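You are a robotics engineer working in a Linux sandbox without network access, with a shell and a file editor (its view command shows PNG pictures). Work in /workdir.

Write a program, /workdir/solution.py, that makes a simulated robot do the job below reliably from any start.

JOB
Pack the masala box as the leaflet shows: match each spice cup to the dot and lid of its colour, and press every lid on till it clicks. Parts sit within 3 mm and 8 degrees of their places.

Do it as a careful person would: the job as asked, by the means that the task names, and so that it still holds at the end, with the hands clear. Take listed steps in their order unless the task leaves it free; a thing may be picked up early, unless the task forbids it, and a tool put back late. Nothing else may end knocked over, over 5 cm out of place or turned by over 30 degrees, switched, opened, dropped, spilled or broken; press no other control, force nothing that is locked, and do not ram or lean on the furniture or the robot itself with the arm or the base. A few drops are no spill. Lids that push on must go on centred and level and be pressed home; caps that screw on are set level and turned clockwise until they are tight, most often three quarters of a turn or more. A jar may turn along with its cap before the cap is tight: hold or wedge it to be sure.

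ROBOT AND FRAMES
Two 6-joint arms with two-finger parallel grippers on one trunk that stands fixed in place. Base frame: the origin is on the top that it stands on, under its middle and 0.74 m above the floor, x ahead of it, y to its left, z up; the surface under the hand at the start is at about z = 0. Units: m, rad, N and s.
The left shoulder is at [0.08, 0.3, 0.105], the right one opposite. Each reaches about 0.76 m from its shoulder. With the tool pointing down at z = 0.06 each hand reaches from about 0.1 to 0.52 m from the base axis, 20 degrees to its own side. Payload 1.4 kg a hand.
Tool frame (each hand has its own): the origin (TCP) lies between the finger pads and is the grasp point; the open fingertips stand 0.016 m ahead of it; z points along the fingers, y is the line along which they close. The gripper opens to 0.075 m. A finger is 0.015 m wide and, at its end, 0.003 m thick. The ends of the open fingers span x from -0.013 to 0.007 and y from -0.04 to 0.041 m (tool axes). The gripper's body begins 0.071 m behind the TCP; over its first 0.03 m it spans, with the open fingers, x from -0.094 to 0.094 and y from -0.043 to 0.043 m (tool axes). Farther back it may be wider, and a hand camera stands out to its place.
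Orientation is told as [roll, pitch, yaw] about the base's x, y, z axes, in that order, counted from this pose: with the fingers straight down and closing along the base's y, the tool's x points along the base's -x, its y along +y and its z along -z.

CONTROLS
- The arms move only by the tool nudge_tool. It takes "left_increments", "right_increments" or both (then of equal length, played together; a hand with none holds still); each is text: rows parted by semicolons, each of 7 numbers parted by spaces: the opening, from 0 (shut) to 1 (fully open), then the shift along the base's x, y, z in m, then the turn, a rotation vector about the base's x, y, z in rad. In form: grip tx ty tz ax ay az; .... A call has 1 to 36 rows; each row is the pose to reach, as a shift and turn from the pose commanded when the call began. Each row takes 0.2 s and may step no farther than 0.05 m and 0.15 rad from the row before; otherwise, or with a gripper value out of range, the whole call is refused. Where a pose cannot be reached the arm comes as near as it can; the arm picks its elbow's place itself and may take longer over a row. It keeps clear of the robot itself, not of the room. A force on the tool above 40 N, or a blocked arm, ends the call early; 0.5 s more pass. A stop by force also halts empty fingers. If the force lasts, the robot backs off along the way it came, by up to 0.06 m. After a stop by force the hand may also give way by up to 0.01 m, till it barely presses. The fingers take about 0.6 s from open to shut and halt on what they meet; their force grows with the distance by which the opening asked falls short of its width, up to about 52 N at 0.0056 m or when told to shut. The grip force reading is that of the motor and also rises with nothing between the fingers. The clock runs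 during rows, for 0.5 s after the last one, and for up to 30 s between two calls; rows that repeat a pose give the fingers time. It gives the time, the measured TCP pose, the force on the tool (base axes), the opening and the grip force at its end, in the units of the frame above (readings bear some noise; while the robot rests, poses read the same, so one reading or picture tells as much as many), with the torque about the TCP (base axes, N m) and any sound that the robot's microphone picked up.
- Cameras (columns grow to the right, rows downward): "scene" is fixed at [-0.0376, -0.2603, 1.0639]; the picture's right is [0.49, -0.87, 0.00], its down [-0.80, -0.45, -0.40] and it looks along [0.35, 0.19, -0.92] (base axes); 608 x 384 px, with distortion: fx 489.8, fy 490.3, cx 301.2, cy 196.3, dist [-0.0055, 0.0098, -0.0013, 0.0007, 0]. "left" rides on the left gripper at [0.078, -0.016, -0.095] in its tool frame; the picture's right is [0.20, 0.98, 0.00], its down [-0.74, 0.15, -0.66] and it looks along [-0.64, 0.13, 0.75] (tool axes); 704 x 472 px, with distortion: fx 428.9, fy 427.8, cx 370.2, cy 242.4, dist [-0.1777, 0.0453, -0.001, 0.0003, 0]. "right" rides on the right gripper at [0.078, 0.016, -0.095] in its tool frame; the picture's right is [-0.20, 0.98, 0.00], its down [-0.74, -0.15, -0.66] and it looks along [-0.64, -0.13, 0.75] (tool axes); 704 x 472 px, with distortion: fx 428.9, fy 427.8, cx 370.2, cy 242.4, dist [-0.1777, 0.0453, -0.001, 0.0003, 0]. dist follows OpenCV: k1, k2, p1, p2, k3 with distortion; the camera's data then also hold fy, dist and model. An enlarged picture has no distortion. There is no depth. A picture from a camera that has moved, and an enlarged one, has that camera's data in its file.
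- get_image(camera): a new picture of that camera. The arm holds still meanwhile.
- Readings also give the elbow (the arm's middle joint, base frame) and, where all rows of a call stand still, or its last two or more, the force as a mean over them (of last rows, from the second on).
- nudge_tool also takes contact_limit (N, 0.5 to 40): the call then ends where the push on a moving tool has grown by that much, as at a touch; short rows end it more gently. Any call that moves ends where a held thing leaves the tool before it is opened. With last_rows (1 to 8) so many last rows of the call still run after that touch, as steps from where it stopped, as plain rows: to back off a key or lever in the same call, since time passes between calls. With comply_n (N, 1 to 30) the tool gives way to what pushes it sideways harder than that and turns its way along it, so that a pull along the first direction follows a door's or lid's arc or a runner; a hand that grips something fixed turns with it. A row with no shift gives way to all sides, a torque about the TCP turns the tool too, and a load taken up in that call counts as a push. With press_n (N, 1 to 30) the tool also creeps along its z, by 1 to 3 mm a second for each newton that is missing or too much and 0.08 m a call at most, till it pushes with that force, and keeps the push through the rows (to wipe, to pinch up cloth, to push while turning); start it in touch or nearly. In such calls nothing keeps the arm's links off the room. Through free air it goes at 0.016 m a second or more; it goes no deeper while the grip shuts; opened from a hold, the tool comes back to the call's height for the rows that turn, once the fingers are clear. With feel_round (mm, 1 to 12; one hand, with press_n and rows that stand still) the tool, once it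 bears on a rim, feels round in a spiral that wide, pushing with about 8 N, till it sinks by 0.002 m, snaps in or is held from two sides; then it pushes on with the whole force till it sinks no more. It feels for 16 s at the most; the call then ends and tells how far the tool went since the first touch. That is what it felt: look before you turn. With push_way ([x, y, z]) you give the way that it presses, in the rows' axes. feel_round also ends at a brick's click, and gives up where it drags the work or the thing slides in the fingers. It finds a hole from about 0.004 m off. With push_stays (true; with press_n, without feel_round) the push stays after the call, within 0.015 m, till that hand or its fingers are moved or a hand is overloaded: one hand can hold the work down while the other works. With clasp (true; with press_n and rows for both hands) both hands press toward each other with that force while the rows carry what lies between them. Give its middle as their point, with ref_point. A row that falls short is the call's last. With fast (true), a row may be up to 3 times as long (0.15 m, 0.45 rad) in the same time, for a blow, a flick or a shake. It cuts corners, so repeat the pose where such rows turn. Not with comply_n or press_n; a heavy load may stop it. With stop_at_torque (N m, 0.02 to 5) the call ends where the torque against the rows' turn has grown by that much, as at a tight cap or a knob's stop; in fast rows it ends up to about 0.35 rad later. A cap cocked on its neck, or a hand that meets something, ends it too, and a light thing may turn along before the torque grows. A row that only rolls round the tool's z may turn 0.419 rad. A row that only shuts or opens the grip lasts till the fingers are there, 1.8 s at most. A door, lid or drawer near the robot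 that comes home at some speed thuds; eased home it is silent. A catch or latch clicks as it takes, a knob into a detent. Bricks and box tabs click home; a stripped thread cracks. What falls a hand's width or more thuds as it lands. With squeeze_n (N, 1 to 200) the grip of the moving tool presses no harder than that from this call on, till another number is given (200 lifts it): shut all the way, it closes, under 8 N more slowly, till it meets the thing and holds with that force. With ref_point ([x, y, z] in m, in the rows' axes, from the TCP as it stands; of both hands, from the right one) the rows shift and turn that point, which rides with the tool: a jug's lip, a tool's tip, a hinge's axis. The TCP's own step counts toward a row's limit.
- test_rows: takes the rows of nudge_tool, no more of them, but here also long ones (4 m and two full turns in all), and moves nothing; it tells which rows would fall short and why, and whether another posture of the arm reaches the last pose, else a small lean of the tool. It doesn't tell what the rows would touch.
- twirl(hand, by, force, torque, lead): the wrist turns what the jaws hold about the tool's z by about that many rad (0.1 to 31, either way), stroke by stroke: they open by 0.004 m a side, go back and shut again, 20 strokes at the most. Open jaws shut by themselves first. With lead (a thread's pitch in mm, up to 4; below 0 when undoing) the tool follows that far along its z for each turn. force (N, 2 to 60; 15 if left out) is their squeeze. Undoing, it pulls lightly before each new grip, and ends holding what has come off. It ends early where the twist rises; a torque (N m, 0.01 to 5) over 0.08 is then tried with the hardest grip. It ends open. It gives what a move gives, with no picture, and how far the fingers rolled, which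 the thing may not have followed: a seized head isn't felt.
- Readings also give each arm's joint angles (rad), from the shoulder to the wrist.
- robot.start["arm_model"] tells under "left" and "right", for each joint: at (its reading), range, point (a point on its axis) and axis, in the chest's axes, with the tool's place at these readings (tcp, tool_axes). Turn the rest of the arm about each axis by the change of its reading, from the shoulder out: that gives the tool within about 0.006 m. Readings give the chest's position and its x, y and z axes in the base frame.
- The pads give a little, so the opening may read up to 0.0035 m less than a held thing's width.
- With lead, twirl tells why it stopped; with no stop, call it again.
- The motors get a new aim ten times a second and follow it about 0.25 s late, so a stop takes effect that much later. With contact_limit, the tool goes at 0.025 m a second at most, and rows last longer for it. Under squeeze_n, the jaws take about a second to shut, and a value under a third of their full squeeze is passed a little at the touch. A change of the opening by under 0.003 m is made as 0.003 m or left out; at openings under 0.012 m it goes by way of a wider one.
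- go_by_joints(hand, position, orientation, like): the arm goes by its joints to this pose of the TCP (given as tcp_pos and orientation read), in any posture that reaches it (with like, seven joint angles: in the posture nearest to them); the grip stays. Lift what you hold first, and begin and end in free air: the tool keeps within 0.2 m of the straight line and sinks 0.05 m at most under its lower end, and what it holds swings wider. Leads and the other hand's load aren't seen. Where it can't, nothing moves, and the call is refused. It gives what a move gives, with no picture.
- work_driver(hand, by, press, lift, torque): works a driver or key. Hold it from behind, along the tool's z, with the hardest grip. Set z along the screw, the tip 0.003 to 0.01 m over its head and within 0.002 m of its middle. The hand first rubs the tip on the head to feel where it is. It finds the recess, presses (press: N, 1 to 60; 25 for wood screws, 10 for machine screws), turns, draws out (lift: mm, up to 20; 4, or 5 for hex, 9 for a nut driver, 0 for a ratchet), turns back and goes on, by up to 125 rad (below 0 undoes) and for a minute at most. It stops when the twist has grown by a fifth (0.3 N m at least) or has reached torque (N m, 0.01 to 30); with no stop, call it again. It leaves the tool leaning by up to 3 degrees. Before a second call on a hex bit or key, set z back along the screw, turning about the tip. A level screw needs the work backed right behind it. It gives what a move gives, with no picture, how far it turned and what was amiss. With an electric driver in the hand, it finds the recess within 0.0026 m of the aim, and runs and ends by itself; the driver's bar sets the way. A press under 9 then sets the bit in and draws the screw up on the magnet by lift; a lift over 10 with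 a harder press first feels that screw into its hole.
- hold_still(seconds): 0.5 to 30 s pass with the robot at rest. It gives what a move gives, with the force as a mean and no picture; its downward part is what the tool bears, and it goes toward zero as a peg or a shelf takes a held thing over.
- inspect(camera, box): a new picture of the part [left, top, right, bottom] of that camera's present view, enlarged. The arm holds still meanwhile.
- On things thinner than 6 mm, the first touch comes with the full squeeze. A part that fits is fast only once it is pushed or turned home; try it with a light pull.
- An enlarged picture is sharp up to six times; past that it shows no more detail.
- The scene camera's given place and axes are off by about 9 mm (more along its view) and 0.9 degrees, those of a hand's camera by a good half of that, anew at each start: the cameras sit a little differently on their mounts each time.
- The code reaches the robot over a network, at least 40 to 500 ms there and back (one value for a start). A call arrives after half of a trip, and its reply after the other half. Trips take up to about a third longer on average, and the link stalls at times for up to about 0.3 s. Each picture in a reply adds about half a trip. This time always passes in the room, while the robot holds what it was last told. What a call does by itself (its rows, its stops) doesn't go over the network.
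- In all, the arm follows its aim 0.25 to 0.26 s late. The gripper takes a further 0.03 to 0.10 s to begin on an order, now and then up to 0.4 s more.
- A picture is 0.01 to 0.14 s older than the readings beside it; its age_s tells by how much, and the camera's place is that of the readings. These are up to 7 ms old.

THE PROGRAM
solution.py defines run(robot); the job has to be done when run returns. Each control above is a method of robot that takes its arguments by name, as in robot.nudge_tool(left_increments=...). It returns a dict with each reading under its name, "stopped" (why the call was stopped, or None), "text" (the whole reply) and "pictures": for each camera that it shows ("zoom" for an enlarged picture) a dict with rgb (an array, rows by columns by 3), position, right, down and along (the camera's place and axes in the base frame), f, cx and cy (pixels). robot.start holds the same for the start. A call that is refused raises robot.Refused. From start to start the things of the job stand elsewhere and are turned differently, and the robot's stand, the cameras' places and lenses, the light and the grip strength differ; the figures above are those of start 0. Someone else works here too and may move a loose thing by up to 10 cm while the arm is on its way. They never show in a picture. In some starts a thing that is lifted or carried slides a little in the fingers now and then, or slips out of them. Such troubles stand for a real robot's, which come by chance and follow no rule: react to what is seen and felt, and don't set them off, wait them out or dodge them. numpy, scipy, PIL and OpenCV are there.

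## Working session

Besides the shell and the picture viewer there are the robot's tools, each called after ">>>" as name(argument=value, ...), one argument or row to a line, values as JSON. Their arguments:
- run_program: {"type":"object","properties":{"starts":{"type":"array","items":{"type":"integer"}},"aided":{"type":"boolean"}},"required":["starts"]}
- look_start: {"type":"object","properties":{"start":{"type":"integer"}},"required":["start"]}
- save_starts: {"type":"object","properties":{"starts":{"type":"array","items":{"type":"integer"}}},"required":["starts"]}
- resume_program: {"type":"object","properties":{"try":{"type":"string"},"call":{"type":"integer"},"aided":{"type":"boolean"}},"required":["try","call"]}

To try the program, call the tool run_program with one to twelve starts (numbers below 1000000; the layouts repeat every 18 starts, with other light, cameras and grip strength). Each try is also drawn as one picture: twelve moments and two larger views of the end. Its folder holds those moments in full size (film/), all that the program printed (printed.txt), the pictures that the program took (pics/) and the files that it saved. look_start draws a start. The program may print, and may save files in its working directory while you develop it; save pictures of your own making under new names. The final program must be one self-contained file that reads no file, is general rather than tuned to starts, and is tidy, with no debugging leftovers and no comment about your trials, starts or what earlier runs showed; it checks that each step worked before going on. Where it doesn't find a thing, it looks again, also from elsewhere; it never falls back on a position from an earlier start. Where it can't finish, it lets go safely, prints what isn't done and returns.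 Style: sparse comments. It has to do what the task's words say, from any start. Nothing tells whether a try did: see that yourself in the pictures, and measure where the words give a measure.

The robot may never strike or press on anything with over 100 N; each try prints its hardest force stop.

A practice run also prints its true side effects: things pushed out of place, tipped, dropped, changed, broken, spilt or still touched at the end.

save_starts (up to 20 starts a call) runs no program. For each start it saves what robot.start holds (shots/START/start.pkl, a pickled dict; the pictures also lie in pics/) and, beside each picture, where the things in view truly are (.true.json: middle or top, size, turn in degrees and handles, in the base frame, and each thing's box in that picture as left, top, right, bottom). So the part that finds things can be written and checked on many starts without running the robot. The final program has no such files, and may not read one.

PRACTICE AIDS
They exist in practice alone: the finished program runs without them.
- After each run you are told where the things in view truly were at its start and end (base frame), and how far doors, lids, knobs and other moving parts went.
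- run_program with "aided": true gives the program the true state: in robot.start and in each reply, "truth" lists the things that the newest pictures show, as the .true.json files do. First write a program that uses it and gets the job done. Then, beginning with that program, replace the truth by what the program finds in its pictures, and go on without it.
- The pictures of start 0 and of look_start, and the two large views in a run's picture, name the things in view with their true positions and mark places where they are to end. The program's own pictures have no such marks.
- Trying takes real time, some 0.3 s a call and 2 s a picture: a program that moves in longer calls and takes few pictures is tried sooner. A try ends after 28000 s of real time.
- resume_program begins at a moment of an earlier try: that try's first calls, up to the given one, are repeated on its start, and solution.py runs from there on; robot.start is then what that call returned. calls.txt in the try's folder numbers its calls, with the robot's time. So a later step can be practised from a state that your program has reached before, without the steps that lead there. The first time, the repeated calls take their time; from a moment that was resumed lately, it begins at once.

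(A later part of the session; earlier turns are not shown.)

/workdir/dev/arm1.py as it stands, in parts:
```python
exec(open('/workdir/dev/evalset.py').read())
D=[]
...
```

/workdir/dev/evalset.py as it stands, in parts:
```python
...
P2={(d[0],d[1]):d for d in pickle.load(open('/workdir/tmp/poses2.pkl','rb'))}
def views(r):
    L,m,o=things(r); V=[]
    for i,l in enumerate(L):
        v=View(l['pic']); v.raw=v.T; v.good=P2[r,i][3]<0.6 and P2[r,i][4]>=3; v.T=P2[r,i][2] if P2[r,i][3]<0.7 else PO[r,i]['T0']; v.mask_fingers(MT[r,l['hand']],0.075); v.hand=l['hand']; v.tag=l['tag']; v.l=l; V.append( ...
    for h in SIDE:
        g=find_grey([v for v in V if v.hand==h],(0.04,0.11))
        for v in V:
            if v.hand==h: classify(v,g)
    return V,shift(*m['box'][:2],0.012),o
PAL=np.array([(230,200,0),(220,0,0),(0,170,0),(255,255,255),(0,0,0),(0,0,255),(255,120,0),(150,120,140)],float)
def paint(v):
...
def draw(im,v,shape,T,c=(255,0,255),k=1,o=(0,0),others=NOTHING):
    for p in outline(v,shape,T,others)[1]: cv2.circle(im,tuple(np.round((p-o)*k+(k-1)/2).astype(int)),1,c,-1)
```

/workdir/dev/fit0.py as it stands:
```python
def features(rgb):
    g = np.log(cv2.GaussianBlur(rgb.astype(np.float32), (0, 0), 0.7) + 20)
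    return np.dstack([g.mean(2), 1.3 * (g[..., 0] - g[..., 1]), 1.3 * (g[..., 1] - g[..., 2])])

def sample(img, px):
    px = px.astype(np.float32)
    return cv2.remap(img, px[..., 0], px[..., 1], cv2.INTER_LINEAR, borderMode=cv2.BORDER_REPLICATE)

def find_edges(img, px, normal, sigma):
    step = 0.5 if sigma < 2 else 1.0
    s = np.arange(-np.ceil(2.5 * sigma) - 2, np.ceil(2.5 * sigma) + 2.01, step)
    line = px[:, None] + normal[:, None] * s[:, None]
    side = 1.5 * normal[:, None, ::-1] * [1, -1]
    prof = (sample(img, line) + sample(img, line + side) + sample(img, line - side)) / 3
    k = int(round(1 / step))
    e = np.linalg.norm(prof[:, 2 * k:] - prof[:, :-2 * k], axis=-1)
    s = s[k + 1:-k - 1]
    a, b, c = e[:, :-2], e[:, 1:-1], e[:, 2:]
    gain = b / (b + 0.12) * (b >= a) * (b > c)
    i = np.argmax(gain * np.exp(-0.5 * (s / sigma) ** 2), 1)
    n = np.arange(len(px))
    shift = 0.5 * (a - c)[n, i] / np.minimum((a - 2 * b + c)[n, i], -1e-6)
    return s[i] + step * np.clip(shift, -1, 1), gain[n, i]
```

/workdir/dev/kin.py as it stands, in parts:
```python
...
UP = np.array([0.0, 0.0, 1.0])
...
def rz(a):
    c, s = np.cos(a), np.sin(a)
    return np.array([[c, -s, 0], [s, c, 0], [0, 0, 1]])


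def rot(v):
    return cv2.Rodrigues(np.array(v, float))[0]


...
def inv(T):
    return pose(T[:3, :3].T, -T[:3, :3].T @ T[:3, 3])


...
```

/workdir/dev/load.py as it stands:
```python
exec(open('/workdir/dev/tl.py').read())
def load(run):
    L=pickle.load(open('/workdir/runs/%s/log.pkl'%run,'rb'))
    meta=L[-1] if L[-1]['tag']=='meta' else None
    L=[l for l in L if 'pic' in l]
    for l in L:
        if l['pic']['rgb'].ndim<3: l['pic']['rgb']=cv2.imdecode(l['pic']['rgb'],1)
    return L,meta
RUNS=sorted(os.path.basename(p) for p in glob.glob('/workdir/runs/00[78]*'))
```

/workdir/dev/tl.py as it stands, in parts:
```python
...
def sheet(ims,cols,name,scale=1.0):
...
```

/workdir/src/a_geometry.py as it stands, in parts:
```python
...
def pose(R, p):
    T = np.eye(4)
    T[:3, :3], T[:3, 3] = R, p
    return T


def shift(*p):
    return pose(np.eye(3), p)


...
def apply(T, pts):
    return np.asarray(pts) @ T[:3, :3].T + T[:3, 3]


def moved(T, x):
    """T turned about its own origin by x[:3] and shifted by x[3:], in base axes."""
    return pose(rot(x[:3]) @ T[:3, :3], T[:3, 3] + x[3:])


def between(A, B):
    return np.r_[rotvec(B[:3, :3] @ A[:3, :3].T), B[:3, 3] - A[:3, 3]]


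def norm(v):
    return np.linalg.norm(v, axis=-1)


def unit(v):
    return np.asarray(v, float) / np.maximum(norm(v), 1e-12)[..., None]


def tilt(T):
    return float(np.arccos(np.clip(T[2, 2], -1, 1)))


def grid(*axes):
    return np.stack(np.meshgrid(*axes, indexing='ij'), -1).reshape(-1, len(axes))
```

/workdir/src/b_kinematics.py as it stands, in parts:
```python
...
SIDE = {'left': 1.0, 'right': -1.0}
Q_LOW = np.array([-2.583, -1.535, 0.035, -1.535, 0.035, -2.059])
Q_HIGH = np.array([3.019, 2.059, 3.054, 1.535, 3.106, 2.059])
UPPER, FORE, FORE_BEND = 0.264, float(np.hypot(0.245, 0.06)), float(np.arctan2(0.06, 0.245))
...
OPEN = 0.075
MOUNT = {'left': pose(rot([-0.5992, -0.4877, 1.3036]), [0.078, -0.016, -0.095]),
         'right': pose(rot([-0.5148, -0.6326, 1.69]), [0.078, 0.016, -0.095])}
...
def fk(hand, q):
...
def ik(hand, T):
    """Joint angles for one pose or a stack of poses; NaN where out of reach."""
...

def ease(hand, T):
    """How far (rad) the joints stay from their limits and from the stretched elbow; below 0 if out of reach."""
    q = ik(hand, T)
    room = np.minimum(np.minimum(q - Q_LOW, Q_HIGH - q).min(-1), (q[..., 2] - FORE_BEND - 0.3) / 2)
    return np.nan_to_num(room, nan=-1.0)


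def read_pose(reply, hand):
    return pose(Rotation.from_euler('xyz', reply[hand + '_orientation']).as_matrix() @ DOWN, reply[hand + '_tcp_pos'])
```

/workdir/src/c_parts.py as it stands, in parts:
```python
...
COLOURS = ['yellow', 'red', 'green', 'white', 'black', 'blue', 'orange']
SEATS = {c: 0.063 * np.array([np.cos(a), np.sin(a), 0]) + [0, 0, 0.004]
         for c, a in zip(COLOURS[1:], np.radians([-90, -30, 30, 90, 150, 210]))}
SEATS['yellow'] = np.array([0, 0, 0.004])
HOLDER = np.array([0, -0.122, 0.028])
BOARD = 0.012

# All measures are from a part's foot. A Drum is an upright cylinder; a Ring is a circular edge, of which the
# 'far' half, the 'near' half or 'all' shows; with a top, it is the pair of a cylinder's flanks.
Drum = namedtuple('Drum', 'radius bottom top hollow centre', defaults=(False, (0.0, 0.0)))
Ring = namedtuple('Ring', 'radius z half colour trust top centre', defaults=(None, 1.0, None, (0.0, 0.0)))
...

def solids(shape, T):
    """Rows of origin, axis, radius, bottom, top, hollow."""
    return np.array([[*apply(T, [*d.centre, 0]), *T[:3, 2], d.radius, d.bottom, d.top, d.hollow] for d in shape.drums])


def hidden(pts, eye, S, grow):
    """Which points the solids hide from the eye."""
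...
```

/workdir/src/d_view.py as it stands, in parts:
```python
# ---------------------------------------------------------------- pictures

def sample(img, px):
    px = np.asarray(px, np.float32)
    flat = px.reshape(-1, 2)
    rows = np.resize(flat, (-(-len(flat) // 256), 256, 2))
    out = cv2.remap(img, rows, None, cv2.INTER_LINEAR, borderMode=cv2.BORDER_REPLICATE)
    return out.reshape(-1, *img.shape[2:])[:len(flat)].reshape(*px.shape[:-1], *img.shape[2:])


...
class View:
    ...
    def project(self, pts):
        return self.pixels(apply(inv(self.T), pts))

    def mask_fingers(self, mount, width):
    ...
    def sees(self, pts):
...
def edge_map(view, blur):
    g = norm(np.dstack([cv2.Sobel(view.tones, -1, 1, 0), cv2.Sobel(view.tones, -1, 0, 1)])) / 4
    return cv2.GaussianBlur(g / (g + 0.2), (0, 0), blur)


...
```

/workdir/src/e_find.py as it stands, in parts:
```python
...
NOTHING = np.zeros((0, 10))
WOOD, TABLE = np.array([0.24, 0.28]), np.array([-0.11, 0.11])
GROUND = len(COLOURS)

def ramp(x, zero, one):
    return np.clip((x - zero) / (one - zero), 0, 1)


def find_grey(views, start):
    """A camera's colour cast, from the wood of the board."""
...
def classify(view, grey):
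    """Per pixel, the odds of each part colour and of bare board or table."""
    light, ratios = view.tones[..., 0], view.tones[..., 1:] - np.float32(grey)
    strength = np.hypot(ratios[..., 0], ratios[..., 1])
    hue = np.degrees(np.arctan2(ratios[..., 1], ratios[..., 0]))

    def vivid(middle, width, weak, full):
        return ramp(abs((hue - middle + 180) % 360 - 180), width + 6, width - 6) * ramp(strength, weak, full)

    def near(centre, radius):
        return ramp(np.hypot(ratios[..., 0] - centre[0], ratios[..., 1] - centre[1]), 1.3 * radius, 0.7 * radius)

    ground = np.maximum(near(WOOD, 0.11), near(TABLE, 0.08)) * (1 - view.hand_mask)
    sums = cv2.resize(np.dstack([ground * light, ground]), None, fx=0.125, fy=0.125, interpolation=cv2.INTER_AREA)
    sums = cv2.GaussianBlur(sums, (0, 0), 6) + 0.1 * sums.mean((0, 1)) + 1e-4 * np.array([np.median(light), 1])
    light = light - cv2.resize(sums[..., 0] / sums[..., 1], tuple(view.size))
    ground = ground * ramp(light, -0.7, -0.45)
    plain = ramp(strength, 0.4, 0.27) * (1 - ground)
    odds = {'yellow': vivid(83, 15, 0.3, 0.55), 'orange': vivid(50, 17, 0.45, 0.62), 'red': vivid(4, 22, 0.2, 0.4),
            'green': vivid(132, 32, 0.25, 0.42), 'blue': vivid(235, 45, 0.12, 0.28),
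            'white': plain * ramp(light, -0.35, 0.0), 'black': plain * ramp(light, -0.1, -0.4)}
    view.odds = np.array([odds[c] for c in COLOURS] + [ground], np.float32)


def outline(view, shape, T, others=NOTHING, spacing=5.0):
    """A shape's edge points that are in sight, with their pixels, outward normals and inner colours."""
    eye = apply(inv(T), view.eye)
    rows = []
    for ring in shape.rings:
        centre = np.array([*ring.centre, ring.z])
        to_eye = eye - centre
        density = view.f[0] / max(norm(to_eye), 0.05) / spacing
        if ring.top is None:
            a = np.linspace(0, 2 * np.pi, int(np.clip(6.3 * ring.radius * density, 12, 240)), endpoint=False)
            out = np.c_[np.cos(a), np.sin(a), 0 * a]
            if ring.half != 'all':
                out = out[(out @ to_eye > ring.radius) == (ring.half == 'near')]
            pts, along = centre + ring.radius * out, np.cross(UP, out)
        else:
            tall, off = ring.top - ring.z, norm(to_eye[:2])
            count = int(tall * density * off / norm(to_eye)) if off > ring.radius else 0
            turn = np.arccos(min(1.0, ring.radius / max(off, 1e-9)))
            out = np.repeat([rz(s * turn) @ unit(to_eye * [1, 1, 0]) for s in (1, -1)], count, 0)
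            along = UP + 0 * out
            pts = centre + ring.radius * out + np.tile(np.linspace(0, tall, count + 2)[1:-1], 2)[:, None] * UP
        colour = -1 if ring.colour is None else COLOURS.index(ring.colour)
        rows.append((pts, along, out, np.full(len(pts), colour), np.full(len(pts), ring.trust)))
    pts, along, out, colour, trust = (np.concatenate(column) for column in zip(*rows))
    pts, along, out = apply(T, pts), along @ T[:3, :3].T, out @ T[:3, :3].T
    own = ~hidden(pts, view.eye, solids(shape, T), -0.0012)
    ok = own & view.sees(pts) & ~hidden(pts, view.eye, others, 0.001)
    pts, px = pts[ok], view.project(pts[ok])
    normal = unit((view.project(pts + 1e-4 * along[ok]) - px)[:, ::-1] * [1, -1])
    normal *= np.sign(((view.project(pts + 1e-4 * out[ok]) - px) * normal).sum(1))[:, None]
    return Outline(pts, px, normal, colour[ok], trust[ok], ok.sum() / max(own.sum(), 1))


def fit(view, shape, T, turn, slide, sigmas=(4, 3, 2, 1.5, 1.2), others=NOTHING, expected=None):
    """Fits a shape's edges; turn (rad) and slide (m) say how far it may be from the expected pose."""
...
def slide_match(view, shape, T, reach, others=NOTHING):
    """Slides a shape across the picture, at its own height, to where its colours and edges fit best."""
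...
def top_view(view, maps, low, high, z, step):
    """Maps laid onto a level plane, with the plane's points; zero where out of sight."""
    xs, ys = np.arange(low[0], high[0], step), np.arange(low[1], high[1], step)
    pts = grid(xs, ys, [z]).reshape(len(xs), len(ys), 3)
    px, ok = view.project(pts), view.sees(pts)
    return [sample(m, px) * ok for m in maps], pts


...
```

View /workdir/tmp/m.png

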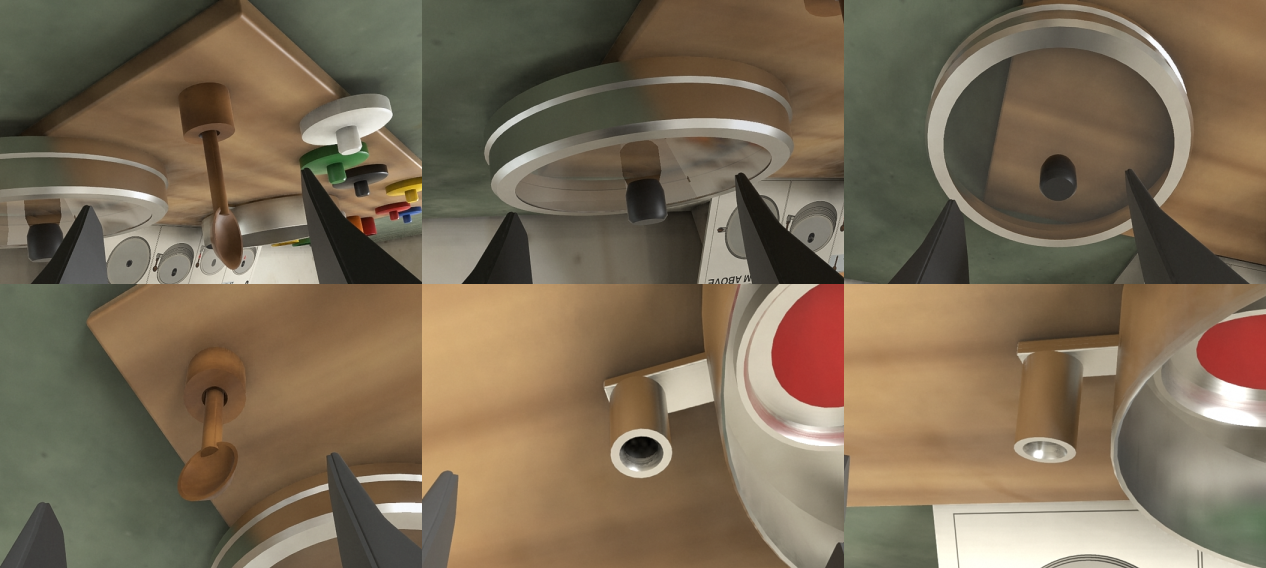

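```bash
cd /workdir; python3 - <<'E'
p='src/c_parts.py'; s=open(p).read()
a=s.index('# All measures'); b=s.index('def solids')
s=s[:a]+'''# All measures are from a part's foot. A Drum is an upright cylinder. A Ring is an edge that shows in pictures: the
# 'far' or 'near' half or 'all' of a level circle, the 'flanks' of a cylinder, or an upright 'oval'.
Drum = namedtuple('Drum', 'radius bottom top hollow centre', defaults=(False, (0.0, 0.0)))
Ring = namedtuple('Ring', 'form radius z colour trust height centre', defaults=(None, 1.0, 0.0, (0.0, 0.0)))
Shape = namedtuple('Shape', 'drums rings')


def shape_of(kind, colour=None):
    if kind == 'cup':
        return Shape([Drum(0.026, 0, 0.036, True)],
                     [Ring('far', 0.02575, 0.036, colour), Ring('near', 0.025, 0.036),
                      Ring('near', 0.0255, 0.002, colour, 0.3), Ring('flanks', 0.026, 0.004, colour, 1.0, 0.031),
                      Ring('far', 0.0245, 0.021, None, 0.05)])
    if kind == 'lid':
        return Shape([Drum(0.029, 0, 0.0092), Drum(0.007, 0.0092, 0.026)],
                     [Ring('far', 0.0291, 0.0092, colour), Ring('near', 0.0292, 0.0092),
                      Ring('near', 0.0289, -0.0005, colour, 0.5), Ring('flanks', 0.029, 0, colour, 1.0, 0.009),
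                      Ring('all', 0.0062, 0.026, None, 0.2), Ring('near', 0.0066, 0.0093, None, 0.3),
                      Ring('flanks', 0.007, 0.01, None, 0.5, 0.015)])
    if kind == 'cover':
        return Shape([Drum(0.105, 0, 0.011), Drum(0.1026, 0.011, 0.033), Drum(0.0125, 0.033, 0.06)],
                     [Ring('all', 0.088, 0.0357), Ring('near', 0.1026, 0.0325, 'white', 0.3),
                      Ring('far', 0.1, 0.0352, 'white', 0.5), Ring('near', 0.105, 0.0107, None, 0.3),
                      Ring('flanks', 0.0125, 0.038, 'black', 2.0, 0.02), Ring('far', 0.0115, 0.06, 'black', 2.0)])
    if kind == 'spoon':
        return Shape([Drum(0.0035, 0, 0.066), Drum(0.0125, 0.066, 0.094, True)],
                     [Ring('flanks', 0.0035, 0.002, 'teak', 1.0, 0.06), Ring('near', 0.0035, 0, 'teak'),
                      Ring('oval', 0.0125, 0.08, 'teak', 1.0, 0.014)])
    if kind == 'stub':
        return Shape([Drum(0.012, 0, 0.022)],
                     [Ring('all', 0.012, 0.022), Ring('flanks', 0.012, 0, 'teak', 1.0, 0.022)])
    return Shape([Drum(0.1, 0, 0.04, True), Drum(0.008, 0, HOLDER[2], False, HOLDER[:2])],
                 [Ring('far', 0.0995, 0.04, None, 0.5), Ring('near', 0.0985, 0.0396, None, 0.2)])


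def joined(shape, other, p=(0, 0, 0)):
    """A shape with another one added at p."""
    return Shape(shape.drums + [d._replace(bottom=d.bottom + p[2], top=d.top + p[2], centre=p[:2])
                                for d in other.drums],
                 shape.rings + [r._replace(z=r.z + p[2], centre=p[:2]) for r in other.rings])


def box_shape(packed=()):
    """The box with the parts that are in it."""
    shape = shape_of('box')
    for colour, seat in SEATS.items():
        if ('cup', colour) not in packed:
            shape = joined(shape, Shape([], [Ring('all', 0.0199, 0, colour)]), seat)
        for kind in ('cup', 'lid'):
            if (kind, colour) in packed:
                shape = joined(shape, shape_of(kind, colour), place_of((kind, colour)))
    return shape


def place_of(name):
    """Where a part's foot belongs, in the box's axes."""
    kind, colour = name
    if colour:
        return SEATS[colour] + [0, 0, 0.029 if kind == 'lid' else 0]
    return np.array([0, 0, 0.028]) if kind == 'cover' else HOLDER * [1, 1, 0] + [0, 0, 0.003]


'''+s[b:]
s=s.replace("HOLDER = np","PAINTS = COLOURS + ['teak']\nHOLDER = np")
open(p,'w').write(s)
p='src/e_find.py'; s=open(p).read()
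a=s.index("        if ring.top is None"); b=s.index("        rows.append((pts, along")
s=s[:a]+'''        a = np.linspace(0, 2 * np.pi, int(np.clip(6.3 * ring.radius * density, 12, 240)), endpoint=False)
        if ring.form == 'flanks':
            off = norm(to_eye[:2])
            count = int(ring.height * density * off / norm(to_eye)) if off > ring.radius else 0
            turn = np.arccos(min(1.0, ring.radius / max(off, 1e-9)))
            out = np.repeat([rz(s * turn) @ unit(to_eye * [1, 1, 0]) for s in (1, -1)], count, 0)
            rise = np.tile(np.linspace(0, ring.height, count + 2)[1:-1], 2)
            pts, along = centre + ring.radius * out + rise[:, None] * UP, UP + 0 * out
        elif ring.form == 'oval':
            out, size = np.c_[0 * a, np.cos(a), np.sin(a)], np.array([0, ring.radius, ring.height])
            pts, along = centre + size * out, unit(size * np.cross([1, 0, 0], out))
        else:
            out = np.c_[np.cos(a), np.sin(a), 0 * a]
            if ring.form != 'all':
                out = out[(out @ to_eye > ring.radius) == (ring.form == 'near')]
            pts, along = centre + ring.radius * out, np.cross(UP, out)
        colour = -1 if ring.colour is None else PAINTS.index(ring.colour)
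'''+s[b:]
s=s.replace("GROUND = len(COLOURS)","GROUND = len(PAINTS)").replace("""            'white': plain""","""            'teak': vivid(49, 13, 0.4, 0.52) * ramp(strength, 0.95, 0.78),
            'white': plain""").replace("[odds[c] for c in COLOURS]","[odds[c] for c in PAINTS]")
s=s.replace("own = ~hidden(pts, view.eye, solids(shape, T), -0.0012)","own = ~hidden(pts, view.eye, solids(shape, T)[[d.opaque for d in shape.drums]], -0.0012)")
s+='''def find_box(view, low, high, packed=()):
    """How many of the seats' colours show in their pattern, and the box's pose."""
    step, vivid = 0.004, [c for c in COLOURS if c != 'white']
    maps = {}
    for colour in vivid:
        z = BOARD + (0.04 if ('cup', colour) in packed else 0.004)
        (flat,), pts = top_view(view, [view.odds[PAINTS.index(colour)]], low - 0.07, high + 0.07, z, step)
        maps[colour] = np.minimum(cv2.GaussianBlur(flat, (0, 0), 2.5) - 0.5 * cv2.GaussianBlur(flat, (0, 0), 8), 0.6)
    best = (0.0, np.eye(4))
    for yaw in np.radians(np.arange(0, 360, 6)):
        score = 0
        for colour in vivid:
            dx, dy, _ = rz(yaw) @ SEATS[colour] / step
            score = score + cv2.warpAffine(maps[colour], np.float32([[1, 0, -dy], [0, 1, -dx]]), flat.shape[::-1])
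        if score.max() / 0.6 > best[0]:
            best = (score.max() / 0.6, pose(rz(yaw), [*pts.reshape(-1, 3)[score.argmax(), :2], BOARD]))
    return best


def disc(radius, step, inner=0.0):
    n = int(radius / step) + 1
    r = norm(grid(*[np.arange(-n, n + 1)] * 2)).reshape(2 * n + 1, -1) * step
    kernel = ((r <= radius) & (r >= inner)).astype(np.float32)
    return kernel / kernel.sum()


def cover_spots(view, low, high):
    """Places with a black knob in the middle of a bright band."""
    step, white, black = 0.004, view.odds[PAINTS.index('white')], view.odds[PAINTS.index('black')]
    (band, bare), pts = top_view(view, [white, view.odds[GROUND]], low - 0.1, high + 0.1, BOARD + 0.035, step)
    (knob,), _ = top_view(view, [black], low - 0.1, high + 0.1, BOARD + 0.047, step)
    score = (cv2.filter2D(band, -1, disc(0.101, step, 0.088)) - 0.5 * cv2.filter2D(band, -1, disc(0.125, step, 0.11))
             + 0.3 * (cv2.filter2D(knob, -1, disc(0.014, step)) - cv2.filter2D(knob, -1, disc(0.045, step, 0.03))))
    peaks = (score == cv2.dilate(score, np.ones((9, 9)))) & (score > 0.25)
    return pts[peaks][np.argsort(-score[peaks])][:3]


def match_cover(view, p, others=NOTHING):
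    shape, half = shape_of('cover'), shift(0, 0, 0.035)
    leans = [np.eye(3)] + [rot(0.1 * np.array([np.cos(a), np.sin(a), 0])) for a in np.arange(6) * np.pi / 3]
    tries = [slide_match(view, shape, pose(R, [p[0], p[1], BOARD + 0.035 - k * 0.003]) @ inv(half), 0.016, others)
             for k, R in zip([0] + [1] * 6, leans)]
    fits = [fit(view, shape, T, 0.05, (0.01, 0.01, 0.003), (5, 4, 3, 2, 1.5, 1.2), others)
            for _, T in sorted(tries, key=lambda t: -t[0])[:3]]
    return max(fits, key=lambda f: f.proof)


def spoon_spots(view, low, high):
    """Places where the spoon's wood shows along a thin upright."""
    teak = view.odds[PAINTS.index('teak')]
    score = 0
    for z, width in ((0.011, 3.0), (0.035, 1.2), (0.05, 1.2), (0.08, 3.0)):
        (flat,), pts = top_view(view, [teak], low, high, BOARD + z, 0.002)
        score = score + cv2.GaussianBlur(flat, (0, 0), width) - cv2.GaussianBlur(flat, (0, 0), 4 * width)
    peaks = (score == cv2.dilate(score, np.ones((15, 15)))) & (score > 0.4)
    return pts[peaks][np.argsort(-score[peaks])][:4]


def match_spoon(view, p, others=NOTHING):
    """The spoon in its stub; its x is the way that the back of its bowl faces, or the opposite."""
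    shape = joined(shape_of('spoon'), shape_of('stub'))
    tries = [slide_match(view, shape, pose(rz(yaw), [p[0], p[1], BOARD]), 0.012, others)
             for yaw in np.radians(np.arange(-90, 90, 22.5))]
    fits = [fit(view, shape, T, (0.02, 0.02, 0.2), (0.01, 0.01, 0.002), (3, 2, 1.5, 1.2), others)
            for _, T in sorted(tries, key=lambda t: -t[0])[:2]]
    return max(fits, key=lambda f: f.proof)


'''
open(p,'w').write(s)
p='src/c_parts.py'; s=open(p).read()
s=s.replace("'radius bottom top hollow centre', defaults=(False, (0.0, 0.0))","'radius bottom top hollow centre opaque', defaults=(False, (0.0, 0.0), True)").replace("Drum(0.0125, 0.066, 0.094, True)]","Drum(0.0125, 0.066, 0.094, opaque=False)]")
open(p,'w').write(s)
E
sed -i 's/(255,120,0),(150,120,140)/(255,120,0),(120,60,0),(150,120,140)/' dev/evalset.py
cat > dev/ev3.py <<'E'
exec(open('/workdir/dev/evalset.py').read())
from multiprocessing import Pool
def one(r):
    cv2.setNumThreads(1); V,B,o=views(r); R=[]; ims=[]; lo,hi=B[:2,3]+[-0.32,-0.55],B[:2,3]+[0.2,0.55]; S=solids(shape_of('box'),B)
    for i,v in enumerate(V):
        if v.tag=='box' or norm(v.eye-B[:3,3])>0.7: continue
        for k,sp,ma in (('cover',cover_spots,match_cover),('spoon',spoon_spots,match_spoon)):
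            t=o[k,None]
            for p in sp(v,lo,hi):
                if norm(p[:2]-B[:2,3])<0.11 or norm(p-v.eye)>0.5: continue
                f=ma(v,p,S); e=apply(f.T,[0,0,t['size'][2]/2])-t['centre']; R.append((k,r,i,v.tag[:10],norm(e)<0.025,f.quality,f.seen,f.proof,e*1e3,np.degrees(tilt(f.T))-t['tilt'],np.degrees(np.arctan2(f.T[1,0],f.T[0,0]))))
                if norm(e)<0.025 and k[:3] in v.tag.replace('masala','cover'):
                    c=v.project(apply(f.T,[0,0,0.04])).astype(int); w=85 if k=='spoon' else 190; q=np.clip(c-w,0,[704-2*w,472-2*w]); z=180/w
                    im=cv2.resize(v.rgb[q[1]:q[1]+2*w,q[0]:q[0]+2*w],None,fx=z,fy=z,interpolation=cv2.INTER_CUBIC); draw(im,v,shape_of(k) if k=='cover' else joined(shape_of(k),shape_of('stub')),f.T,k=z,o=q); ims.append((k,im))
    st=pickle.load(open('/workdir/shots/%s/start.pkl'%r.split('start')[1],'rb'))
    return R,ims
O=Pool(2).map(one,RUNS); R=sum([o[0] for o in O],[]); sheet([im for k,im in sorted(sum([o[1] for o in O],[]),key=lambda a:a[0])],5,'m')
for k in ('cover','spoon'):
    for r in RUNS: print(k,r[4:],' '.join('%s%d:q%.2f s%.1f p%.2f e%.0f'%('*' if x[3][0]=='n' else '',x[2],*x[5:8],norm(x[8]))+(' y%.0f'%x[10] if k=='spoon' else '')+' |' for x in R if x[:2]==(k,r) and x[4]),'FALSE',np.round(max([(x[7],x[5]) for x in R if x[:2]==(k,r) and not x[4]],default=0),2))
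for i in range(18):
    st=pickle.load(open('/workdir/shots/%d/start.pkl'%i,'rb')); s=''
    for c,p in st['pictures'].items():
        v=View(p)
        if c!='scene': v.mask_fingers(MOUNT[c],OPEN)
        classify(v,find_grey([v],(0.04,0.11))); n,T=find_box(v,np.array([0.15,-0.5]),np.array([0.65,0.5])); s+=' | %s %.1f %s %.0f'%(c,n,T[:2,3].round(2),np.degrees(np.arctan2(T[1,0],T[0,0])))
    print(i,s)
E
time python3 dev/ev3.py
```

```text
cover start0 0:q0.63 s0.5 p2.08 e12 | 1:q0.64 s0.9 p3.09 e12 | 2:q0.49 s0.5 p1.46 e6 | *6:q0.63 s0.6 p2.12 e9 | *7:q0.40 s0.4 p0.45 e7 | *8:q0.63 s0.7 p2.71 e9 | *9:q0.64 s0.6 p2.52 e10 | FALSE [-0.28  0.14]
cover start11 *8:q0.46 s0.9 p1.27 e8 | *9:q0.51 s0.5 p0.92 e6 | FALSE [2.59 0.63]
cover start10 1:q0.63 s0.7 p2.67 e9 | *10:q0.36 s0.4 p0.17 e13 | FALSE [0.44 0.35]
cover start13 0:q0.33 s0.5 p0.36 e13 | 1:q0.41 s0.8 p0.77 e10 | *9:q0.61 s0.9 p3.23 e7 | FALSE [-0.28  0.19]
cover start15 0:q0.56 s0.6 p1.64 e6 | 1:q0.64 s0.7 p2.49 e7 | *8:q0.62 s0.9 p3.03 e7 | *9:q0.63 s0.7 p2.75 e7 | FALSE [-0.14  0.27]
cover start2 0:q0.62 s0.9 p2.92 e10 | *5:q0.65 s0.5 p2.03 e8 | *6:q0.62 s0.8 p2.91 e7 | FALSE [-0.13  0.21]
cover start3 0:q0.75 s0.7 p3.11 e11 | 1:q0.68 s0.9 p3.56 e11 | *6:q0.65 s0.8 p3.28 e5 | *7:q0.65 s0.5 p1.82 e8 | *8:q0.59 s0.4 p1.07 e8 | FALSE [-0.41  0.13]
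cover start4 0:q0.36 s0.5 p-0.07 e18 | 1:q0.35 s0.9 p0.15 e9 | *6:q0.37 s0.8 p0.75 e12 | *7:q0.75 s0.6 p2.94 e10 | *8:q0.47 s0.9 p1.54 e6 | FALSE [-0.19  0.28]
cover start5 0:q0.69 s0.3 p1.04 e6 | 1:q0.62 s0.9 p3.05 e11 | *7:q0.77 s0.4 p1.84 e17 | *8:q0.67 s0.3 p1.44 e14 | *9:q0.63 s0.8 p3.23 e12 | *10:q0.61 s0.7 p2.43 e7 | FALSE [-0.38  0.17]
cover start8 0:q0.52 s0.7 p1.60 e5 | 1:q0.68 s0.9 p3.08 e10 | *6:q0.64 s0.9 p3.24 e7 | FALSE [-0.59  0.22]
spoon start0 0:q0.31 s1.0 p0.01 e6 y-1 | 0:q0.22 s1.0 p-0.13 e22 y34 | *6:q0.30 s1.0 p-0.01 e7 y-3 | *7:q0.35 s1.0 p0.09 e4 y-4 | *7:q0.21 s1.0 p-0.14 e21 y2 | *8:q0.36 s0.8 p0.09 e4 y8 | *8:q0.26 s0.9 p-0.07 e19 y-30 | FALSE [0.02 0.35]
spoon start11 0:q0.27 s1.0 p-0.04 e3 y8 | *9:q0.34 s1.0 p0.06 e4 y1 | *10:q0.38 s1.0 p0.14 e1 y-3 | FALSE [-0.06  0.21]
spoon start10 *9:q0.23 s1.0 p-0.11 e18 y-0 | *10:q0.32 s0.6 p0.02 e3 y45 | FALSE [0.  0.3]
spoon start13 0:q0.31 s1.0 p0.01 e1 y9 | *8:q0.29 s1.0 p-0.01 e2 y-5 | FALSE [0.01 0.33]
spoon start15 0:q0.28 s1.0 p-0.03 e3 y5 | *9:q0.33 s1.0 p0.04 e3 y11 | FALSE [-0.   0.3]
spoon start2 0:q0.27 s1.0 p-0.03 e4 y0 | *5:q0.25 s1.0 p-0.08 e5 y-1 | FALSE [0. 0.]
spoon start3 0:q0.32 s1.0 p0.04 e3 y-2 | 2:q0.00 s0.0 p0.00 e17 y-90 | *7:q0.30 s0.6 p-0.00 e2 y0 | *8:q0.31 s1.0 p0.02 e4 y5 | *9:q0.35 s0.8 p0.06 e3 y14 | FALSE [-0.02  0.28]
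spoon start4 0:q0.31 s1.0 p0.02 e5 y-3 | 2:q0.40 s0.5 p0.09 e1 y23 | *7:q0.31 s1.0 p0.01 e3 y-2 | *8:q0.28 s1.0 p-0.03 e5 y-2 | FALSE [0.  0.3]
spoon start5 0:q0.39 s1.0 p0.13 e4 y7 | 2:q0.00 s0.0 p0.00 e18 y-90 | *7:q0.33 s0.7 p0.04 e19 y-4 | *8:q0.30 s1.0 p0.00 e16 y-4 | *9:q0.23 s0.6 p-0.06 e24 y44 | FALSE [-0.01  0.28]
spoon start8 0:q0.32 s1.0 p0.03 e4 y0 | 1:q0.42 s0.8 p0.14 e6 y-5 | *5:q0.34 s1.0 p0.07 e2 y-5 | *6:q0.35 s0.7 p0.06 e1 y-4 | *7:q0.30 s1.0 p0.00 e1 y-11 | FALSE [0. 0.]
0  | scene 6.0 [ 0.42 -0.05] 0 | right 1.8 [ 0.44 -0.07] -12 | left 1.6 [0.48 0.13] -60
1  | scene 4.1 [ 0.43 -0.16] 0 | right 4.6 [ 0.44 -0.17] 0 | left 2.0 [0.34 0.17] 126
2  | scene 6.0 [ 0.38 -0.01] 0 | right 1.0 [ 0.44 -0.35] 54 | left 2.3 [0.43 0.12] 120
3  | scene 4.7 [0.42 0.01] 0 | right 1.0 [ 0.48 -0.39] 126 | left 1.7 [0.5  0.37] 0
4  | scene 2.4 [0.45 0.23] -54 | right 1.9 [ 0.45 -0.07] -12 | left 2.5 [0.49 0.23] -54
5  | scene 2.9 [0.23 0.16] -78 | right 4.0 [ 0.44 -0.12] 6 | left 2.0 [0.48 0.27] -90
6  | scene 6.0 [ 0.35 -0.14] 0 | right 2.1 [ 0.38 -0.13] 0 | left 2.1 [0.46 0.15] -30
7  | scene 6.0 [ 0.44 -0.17] 0 | right 4.9 [ 0.44 -0.18] 6 | left 2.0 [0.5 0.2] -30
8  | scene 6.0 [0.42 0.23] 0 | right 0.6 [ 0.39 -0.43] 24 | left 2.2 [0.38 0.57] 90
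9  | scene 4.3 [ 0.38 -0.05] 0 | right 0.8 [ 0.45 -0.42] 96 | left 2.0 [0.42 0.34] -108
10  | scene 6.0 [ 0.46 -0.19] 0 | right 3.1 [ 0.41 -0.17] 0 | left 2.2 [0.45 0.2 ] -30
11  | scene 4.9 [ 0.46 -0.18] -6 | right 4.3 [ 0.44 -0.17] 0 | left 1.9 [0.48 0.13] -18
12  | scene 4.2 [0.53 0.14] -60 | right 4.8 [ 0.44 -0.17] 6 | left 2.5 [0.48 0.19] -42
13  | scene 6.0 [ 0.42 -0.19] 0 | right 4.5 [ 0.44 -0.17] 0 | left 2.0 [0.46 0.11] 0
14  | scene 5.6 [ 0.42 -0.05] 0 | right 1.9 [ 0.43 -0.08] -6 | left 1.8 [0.49 0.11] -66
15  | scene 4.8 [ 0.4  -0.15] 0 | right 4.8 [ 0.44 -0.18] 0 | left 1.4 [0.44 0.15] 12
16  | scene 6.0 [ 0.42 -0.07] 0 | right 1.0 [ 0.45 -0.06] -12 | left 2.0 [0.47 0.33] -84
17  | scene 6.0 [ 0.44 -0.1 ] 0 | right 2.0 [ 0.45 -0.08] 6 | left 2.0 [0.4  0.29] -150
real	0m44.141s
user	1m7.430s
sys	0m1.787s
```

View /workdir/tmp/m.png

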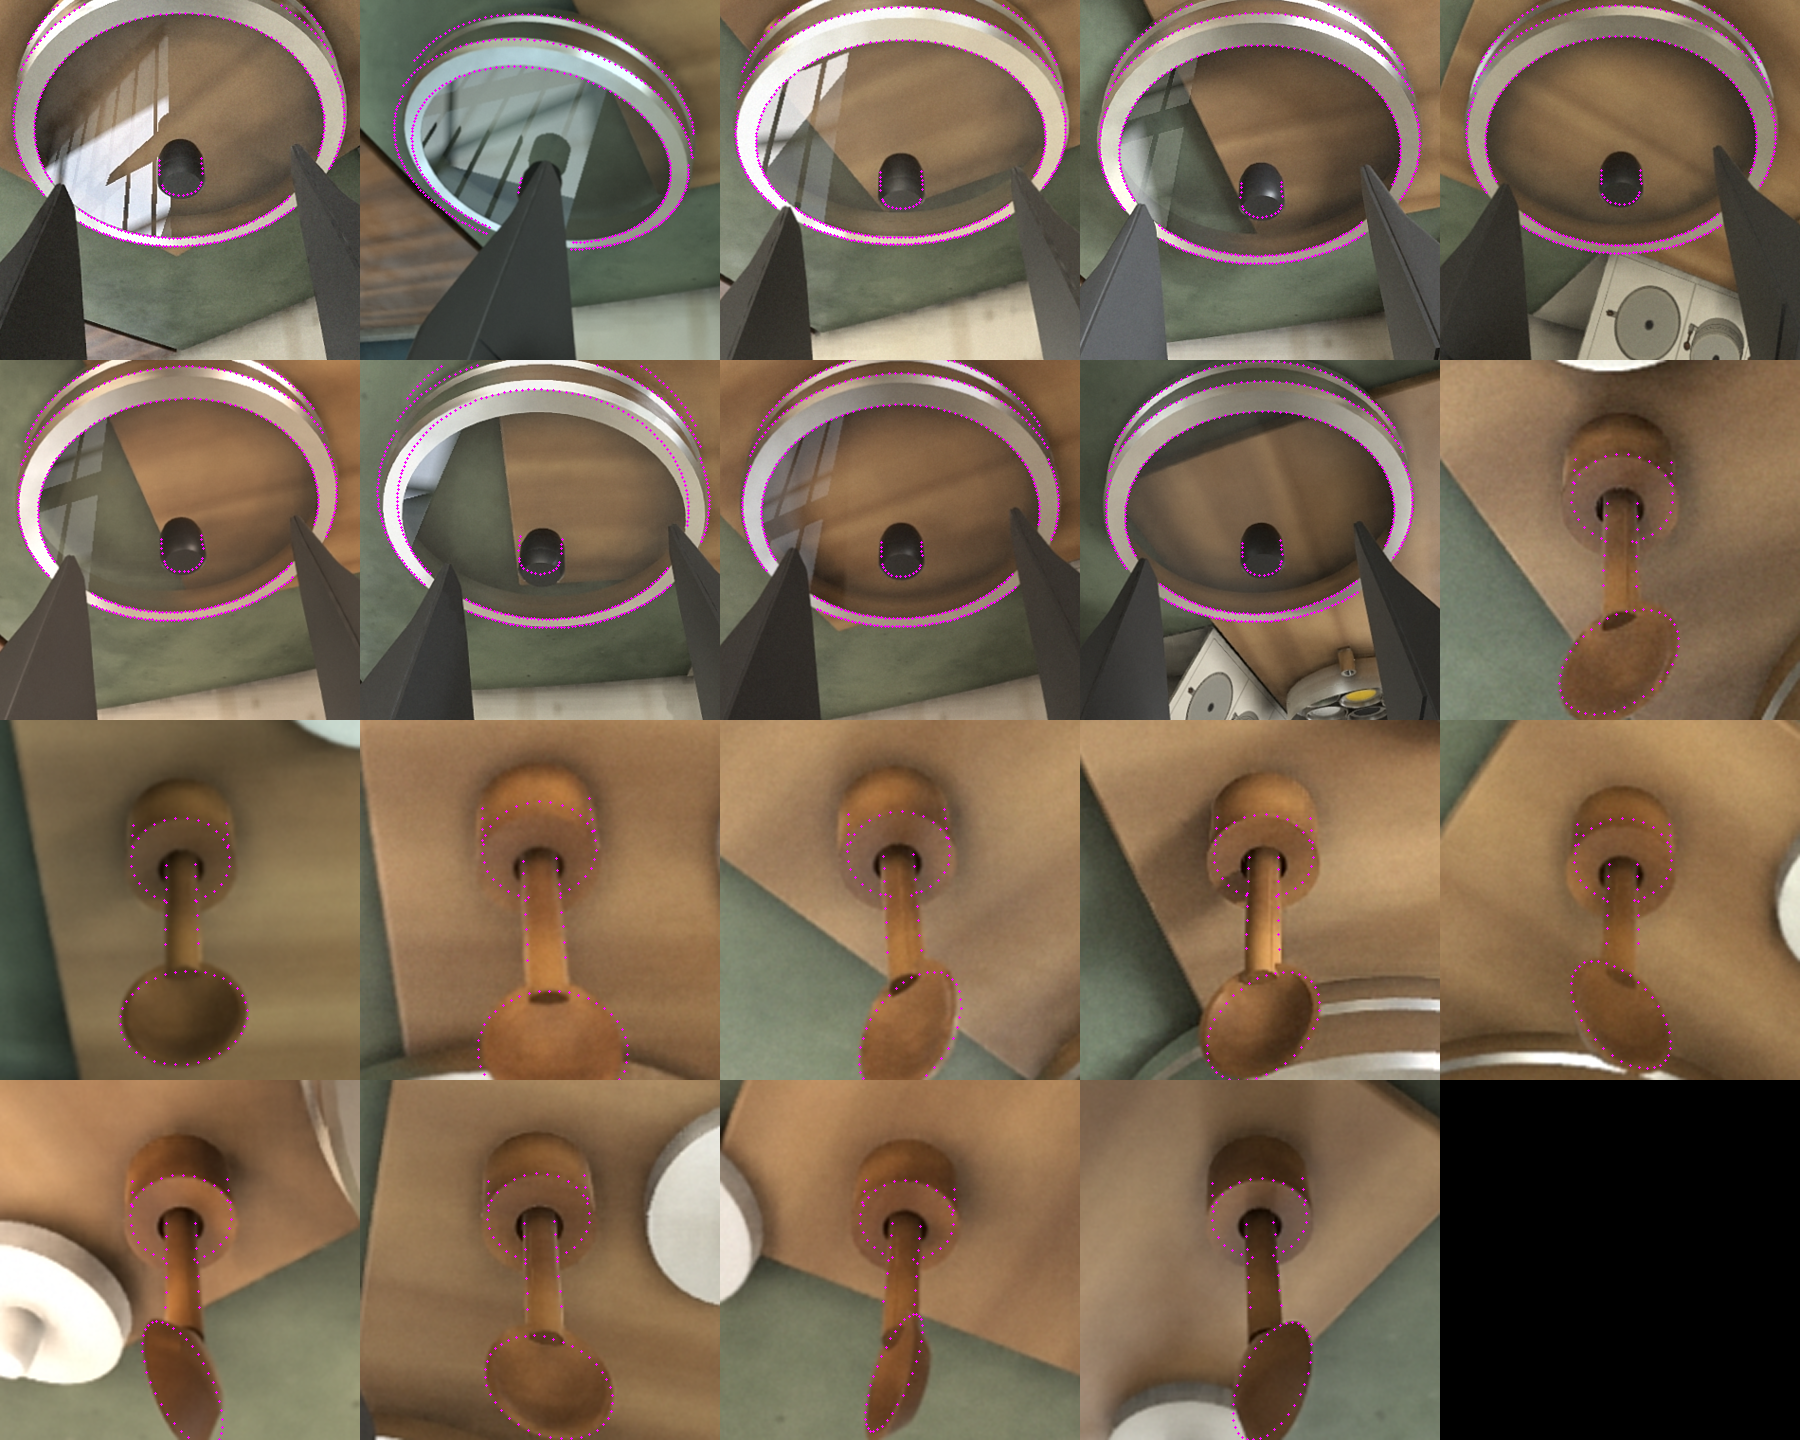

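```bash
cd /workdir; python3 - <<'E'
p='src/b_kinematics.py'; s=open(p).read()
a=s.index('def ease'); b=s.index('def read_pose')
s=s[:a]+s[b:]+'''class Model:
    """Where a hand truly is for its readings: joint offsets, sag under gravity and the lean of the arm's foot."""
    MEAN = np.array([0, 6, 6, 0, 0, 0, 0, -16, 0, 4, 0, 0, 0, 0, 0, 0, 0, -2.4, 16]) / 1000
    SPREAD = np.array([8, 3, 4, 40, 30, 30, 3.5, 3, 1, 9, 2, 1.5, 1, 1, 1, 0.3, 0.5, 0.5, 18]) / 1000

    def __init__(self, hand, x=MEAN):
        self.hand, self.x = hand, x
        foot = shift(0.06, 0.3 * SIDE[hand], 0)
        self.foot = moved(foot, x[6:12]) @ inv(foot)
        self.wrist = pose(rot(x[12:15]), x[15:18])

    def slack(self, q):
        fore = q[..., 1] + q[..., 2] - np.pi / 2
        hand = -0.15 * np.sin(fore + q[..., 3] - np.pi / 2)
        elbow = 0.245 * np.cos(fore) + 0.06 * np.sin(fore) + 0.7 * hand
        shoulder = 1.3 * UPPER * np.sin(q[..., 1]) + elbow
        return self.x[:6] + np.stack([0 * hand, 0.012 * shoulder, self.x[18] * elbow, 0.087 * hand,
                                      0.0127 * np.cos(q[..., 4]), 0 * hand], -1)

    def tool(self, q):
        return self.foot @ fk(self.hand, q + self.slack(q)) @ self.wrist

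    def joints(self, T):
        q = ik(self.hand, inv(self.foot) @ T @ inv(self.wrist))
        return q - self.slack(q - self.slack(q))

    def ease(self, T):
        """How far (rad) the joints stay from their limits and the elbow from being stretched."""
        q = self.joints(T)
        room = np.minimum(np.minimum(q - Q_LOW, Q_HIGH - q).min(-1), (q[..., 2] - FORE_BEND - 0.3) / 2)
        return np.nan_to_num(room, nan=-1.0)


'''
open(p,'w').write(s)
E
cat > dev/arm4.py <<'E'
exec(open('/workdir/dev/lab.py').read())
D=pickle.load(open('/workdir/tmp/arm.pkl','rb')); out={}; E=[]
for r,h,X,d in D:
    def cal(d): return least_squares(lambda x:np.concatenate([o['W']@between(Model(h,x).tool(o['tcp'])@X,o['T']) for o in d]+[(x-Model.MEAN)/Model.SPREAD]),Model.MEAN,x_scale=0.01,loss='soft_l1',f_scale=2).x
    M=Model(h,cal(d)); Mb=Model(h,cal([o for o in d if o['tag']=='box'])); L,m=load(r); e=[]
    for i,l in enumerate(L):
        if l['hand']==h:
            q=ik(h,read_pose(l['r'],h)); out[r,i]=M.tool(q)@X; e.append(between(M.tool(q),Mb.tool(q)))
            assert abs(M.joints(M.tool(q))-q).max()<1e-4
    E.append(abs(np.array(e)).max(0)*1e3)
print(np.array(E).round(1).T)
pickle.dump(out,open('/workdir/tmp/poses3.pkl','wb'))
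E
python3 dev/arm4.py; sed -i "s/v.T=P2\[r,i\]\[2\] if P2\[r,i\]\[3\]<0.7 else PO\[r,i\]\['T0'\];/v.T=P3[r,i];/; s/^def views(r):/P3=pickle.load(open('\/workdir\/tmp\/poses3.pkl','rb'))\ndef views(r):/" dev/evalset.py
cat > /tmp/t.py <<'E'
exec(open('/workdir/dev/evalset.py').read())
# edge strength over (radius, height) for the cover and the stub, from the true places
from multiprocessing import Pool
def one(r):
    V,B,o=views(r); out=[]
    for kind,rs,zs in (('cover',np.arange(0.078,0.112,0.00025),np.arange(0,0.046,0.00025)),('cover',np.arange(0.002,0.02,0.00025),np.arange(0.026,0.072,0.00025)),('spoon',np.arange(0.002,0.02,0.00025),np.arange(0,0.046,0.00025))):
        t=o[kind,None]; acc=np.zeros((2,len(zs),len(rs))); n=np.zeros((2,1,1))+1e-9
        if t['tilt']==0 and r!='007_start11':
          c=np.array([*t['centre'][:2],0.012])-[0.001*(kind=='spoon'),0,0]
          for v in V:
            if norm(v.eye-c)>0.38: continue
            G=edge_map(v,0.3); b=np.arctan2(*(v.eye-c)[1::-1]); g=grid(zs,rs)
            for a in np.arange(36)*np.pi/18:
                P=c+np.c_[g[:,1]*np.cos(a+b),g[:,1]*np.sin(a+b),g[:,0]]
                if v.sees(P[::97]).all(): k=int(np.cos(a)<0); acc[k]+=sample(G,v.project(P)).reshape(len(zs),-1); n[k]+=1
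        out.append((acc,n))
    return out
O=Pool(2).map(one,RUNS); ims=[]
from scipy.ndimage import maximum_filter
for j,(r0,z0) in enumerate(((78,0),(2,26),(2,0))):
    A=sum(o[j][0] for o in O)/sum(o[j][1] for o in O)
    for k,a in enumerate(A):
        pk=np.argwhere((a==maximum_filter(a,9))&(a>0.6*a.max())); print(j,['near','far'][k],[(r0+float(p[1])/4,z0+float(p[0])/4,round(float(a[tuple(p)]),2)) for p in sorted(pk,key=lambda p:-a[tuple(p)])[:6]])
        ims.append(cv2.applyColorMap((255*(a/a.max())**2).astype(np.uint8)[::-1],cv2.COLORMAP_INFERNO)[...,::-1])
sheet(ims,6,'m',2.2)
E
time python3 /tmp/t.py
```

```text
[[2.1 1.7 5.7 3.  1.1 3.4 2.8 3.  0.9 5.1 1.5 2.1 1.7 0.9 2.1 4.5 3.5 2.  5.1 0.1]
 [4.2 2.  4.8 5.3 1.2 6.5 1.5 2.8 1.3 6.5 1.2 4.5 4.9 2.5 3.  1.7 1.8 3.4 3.6 0.8]
 [2.3 0.5 2.2 2.2 0.8 3.8 2.3 1.2 0.2 2.6 0.7 0.6 2.9 2.7 1.3 1.2 0.9 0.2 1.  0.7]
 [2.5 1.7 1.3 0.5 0.2 1.7 2.  1.3 1.2 0.9 1.1 0.9 1.  2.  2.9 0.8 1.1 2.4 1.3 0.1]
 [0.7 0.9 0.8 1.2 0.3 1.7 1.1 0.7 1.3 1.  0.8 0.8 0.8 0.5 1.2 1.8 1.3 1.  1.8 0.5]
 [2.1 0.6 0.9 1.5 0.7 2.4 0.7 0.3 0.7 1.6 0.6 1.  1.4 1.2 0.8 1.  0.8 0.2 1.5 0.7]]
0 near [(85.75, 34.0, 0.59), (102.75, 10.5, 0.49), (102.5, 16.25, 0.47), (99.5, 29.25, 0.47), (97.0, 34.25, 0.43), (99.5, 12.25, 0.4)]
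0 far [(85.5, 34.25, 0.61), (97.25, 34.25, 0.54)]
1 near [(11.0, 33.75, 0.62), (12.5, 61.75, 0.41), (13.5, 58.5, 0.39)]
1 far [(12.0, 59.25, 0.52), (13.5, 34.0, 0.35), (13.5, 36.25, 0.35), (13.75, 37.75, 0.35), (12.5, 29.25, 0.33)]
2 near [(5.75, 23.25, 0.62), (13.5, 0.5, 0.44), (4.25, 45.75, 0.4), (14.0, 22.5, 0.4)]
2 far [(5.5, 18.75, 0.5), (2.75, 14.75, 0.49), (4.25, 39.5, 0.39), (13.5, 0.5, 0.36), (13.25, 4.0, 0.36), (13.0, 24.0, 0.34)]
real	0m9.993s
user	0m15.627s
sys	0m1.568s
```

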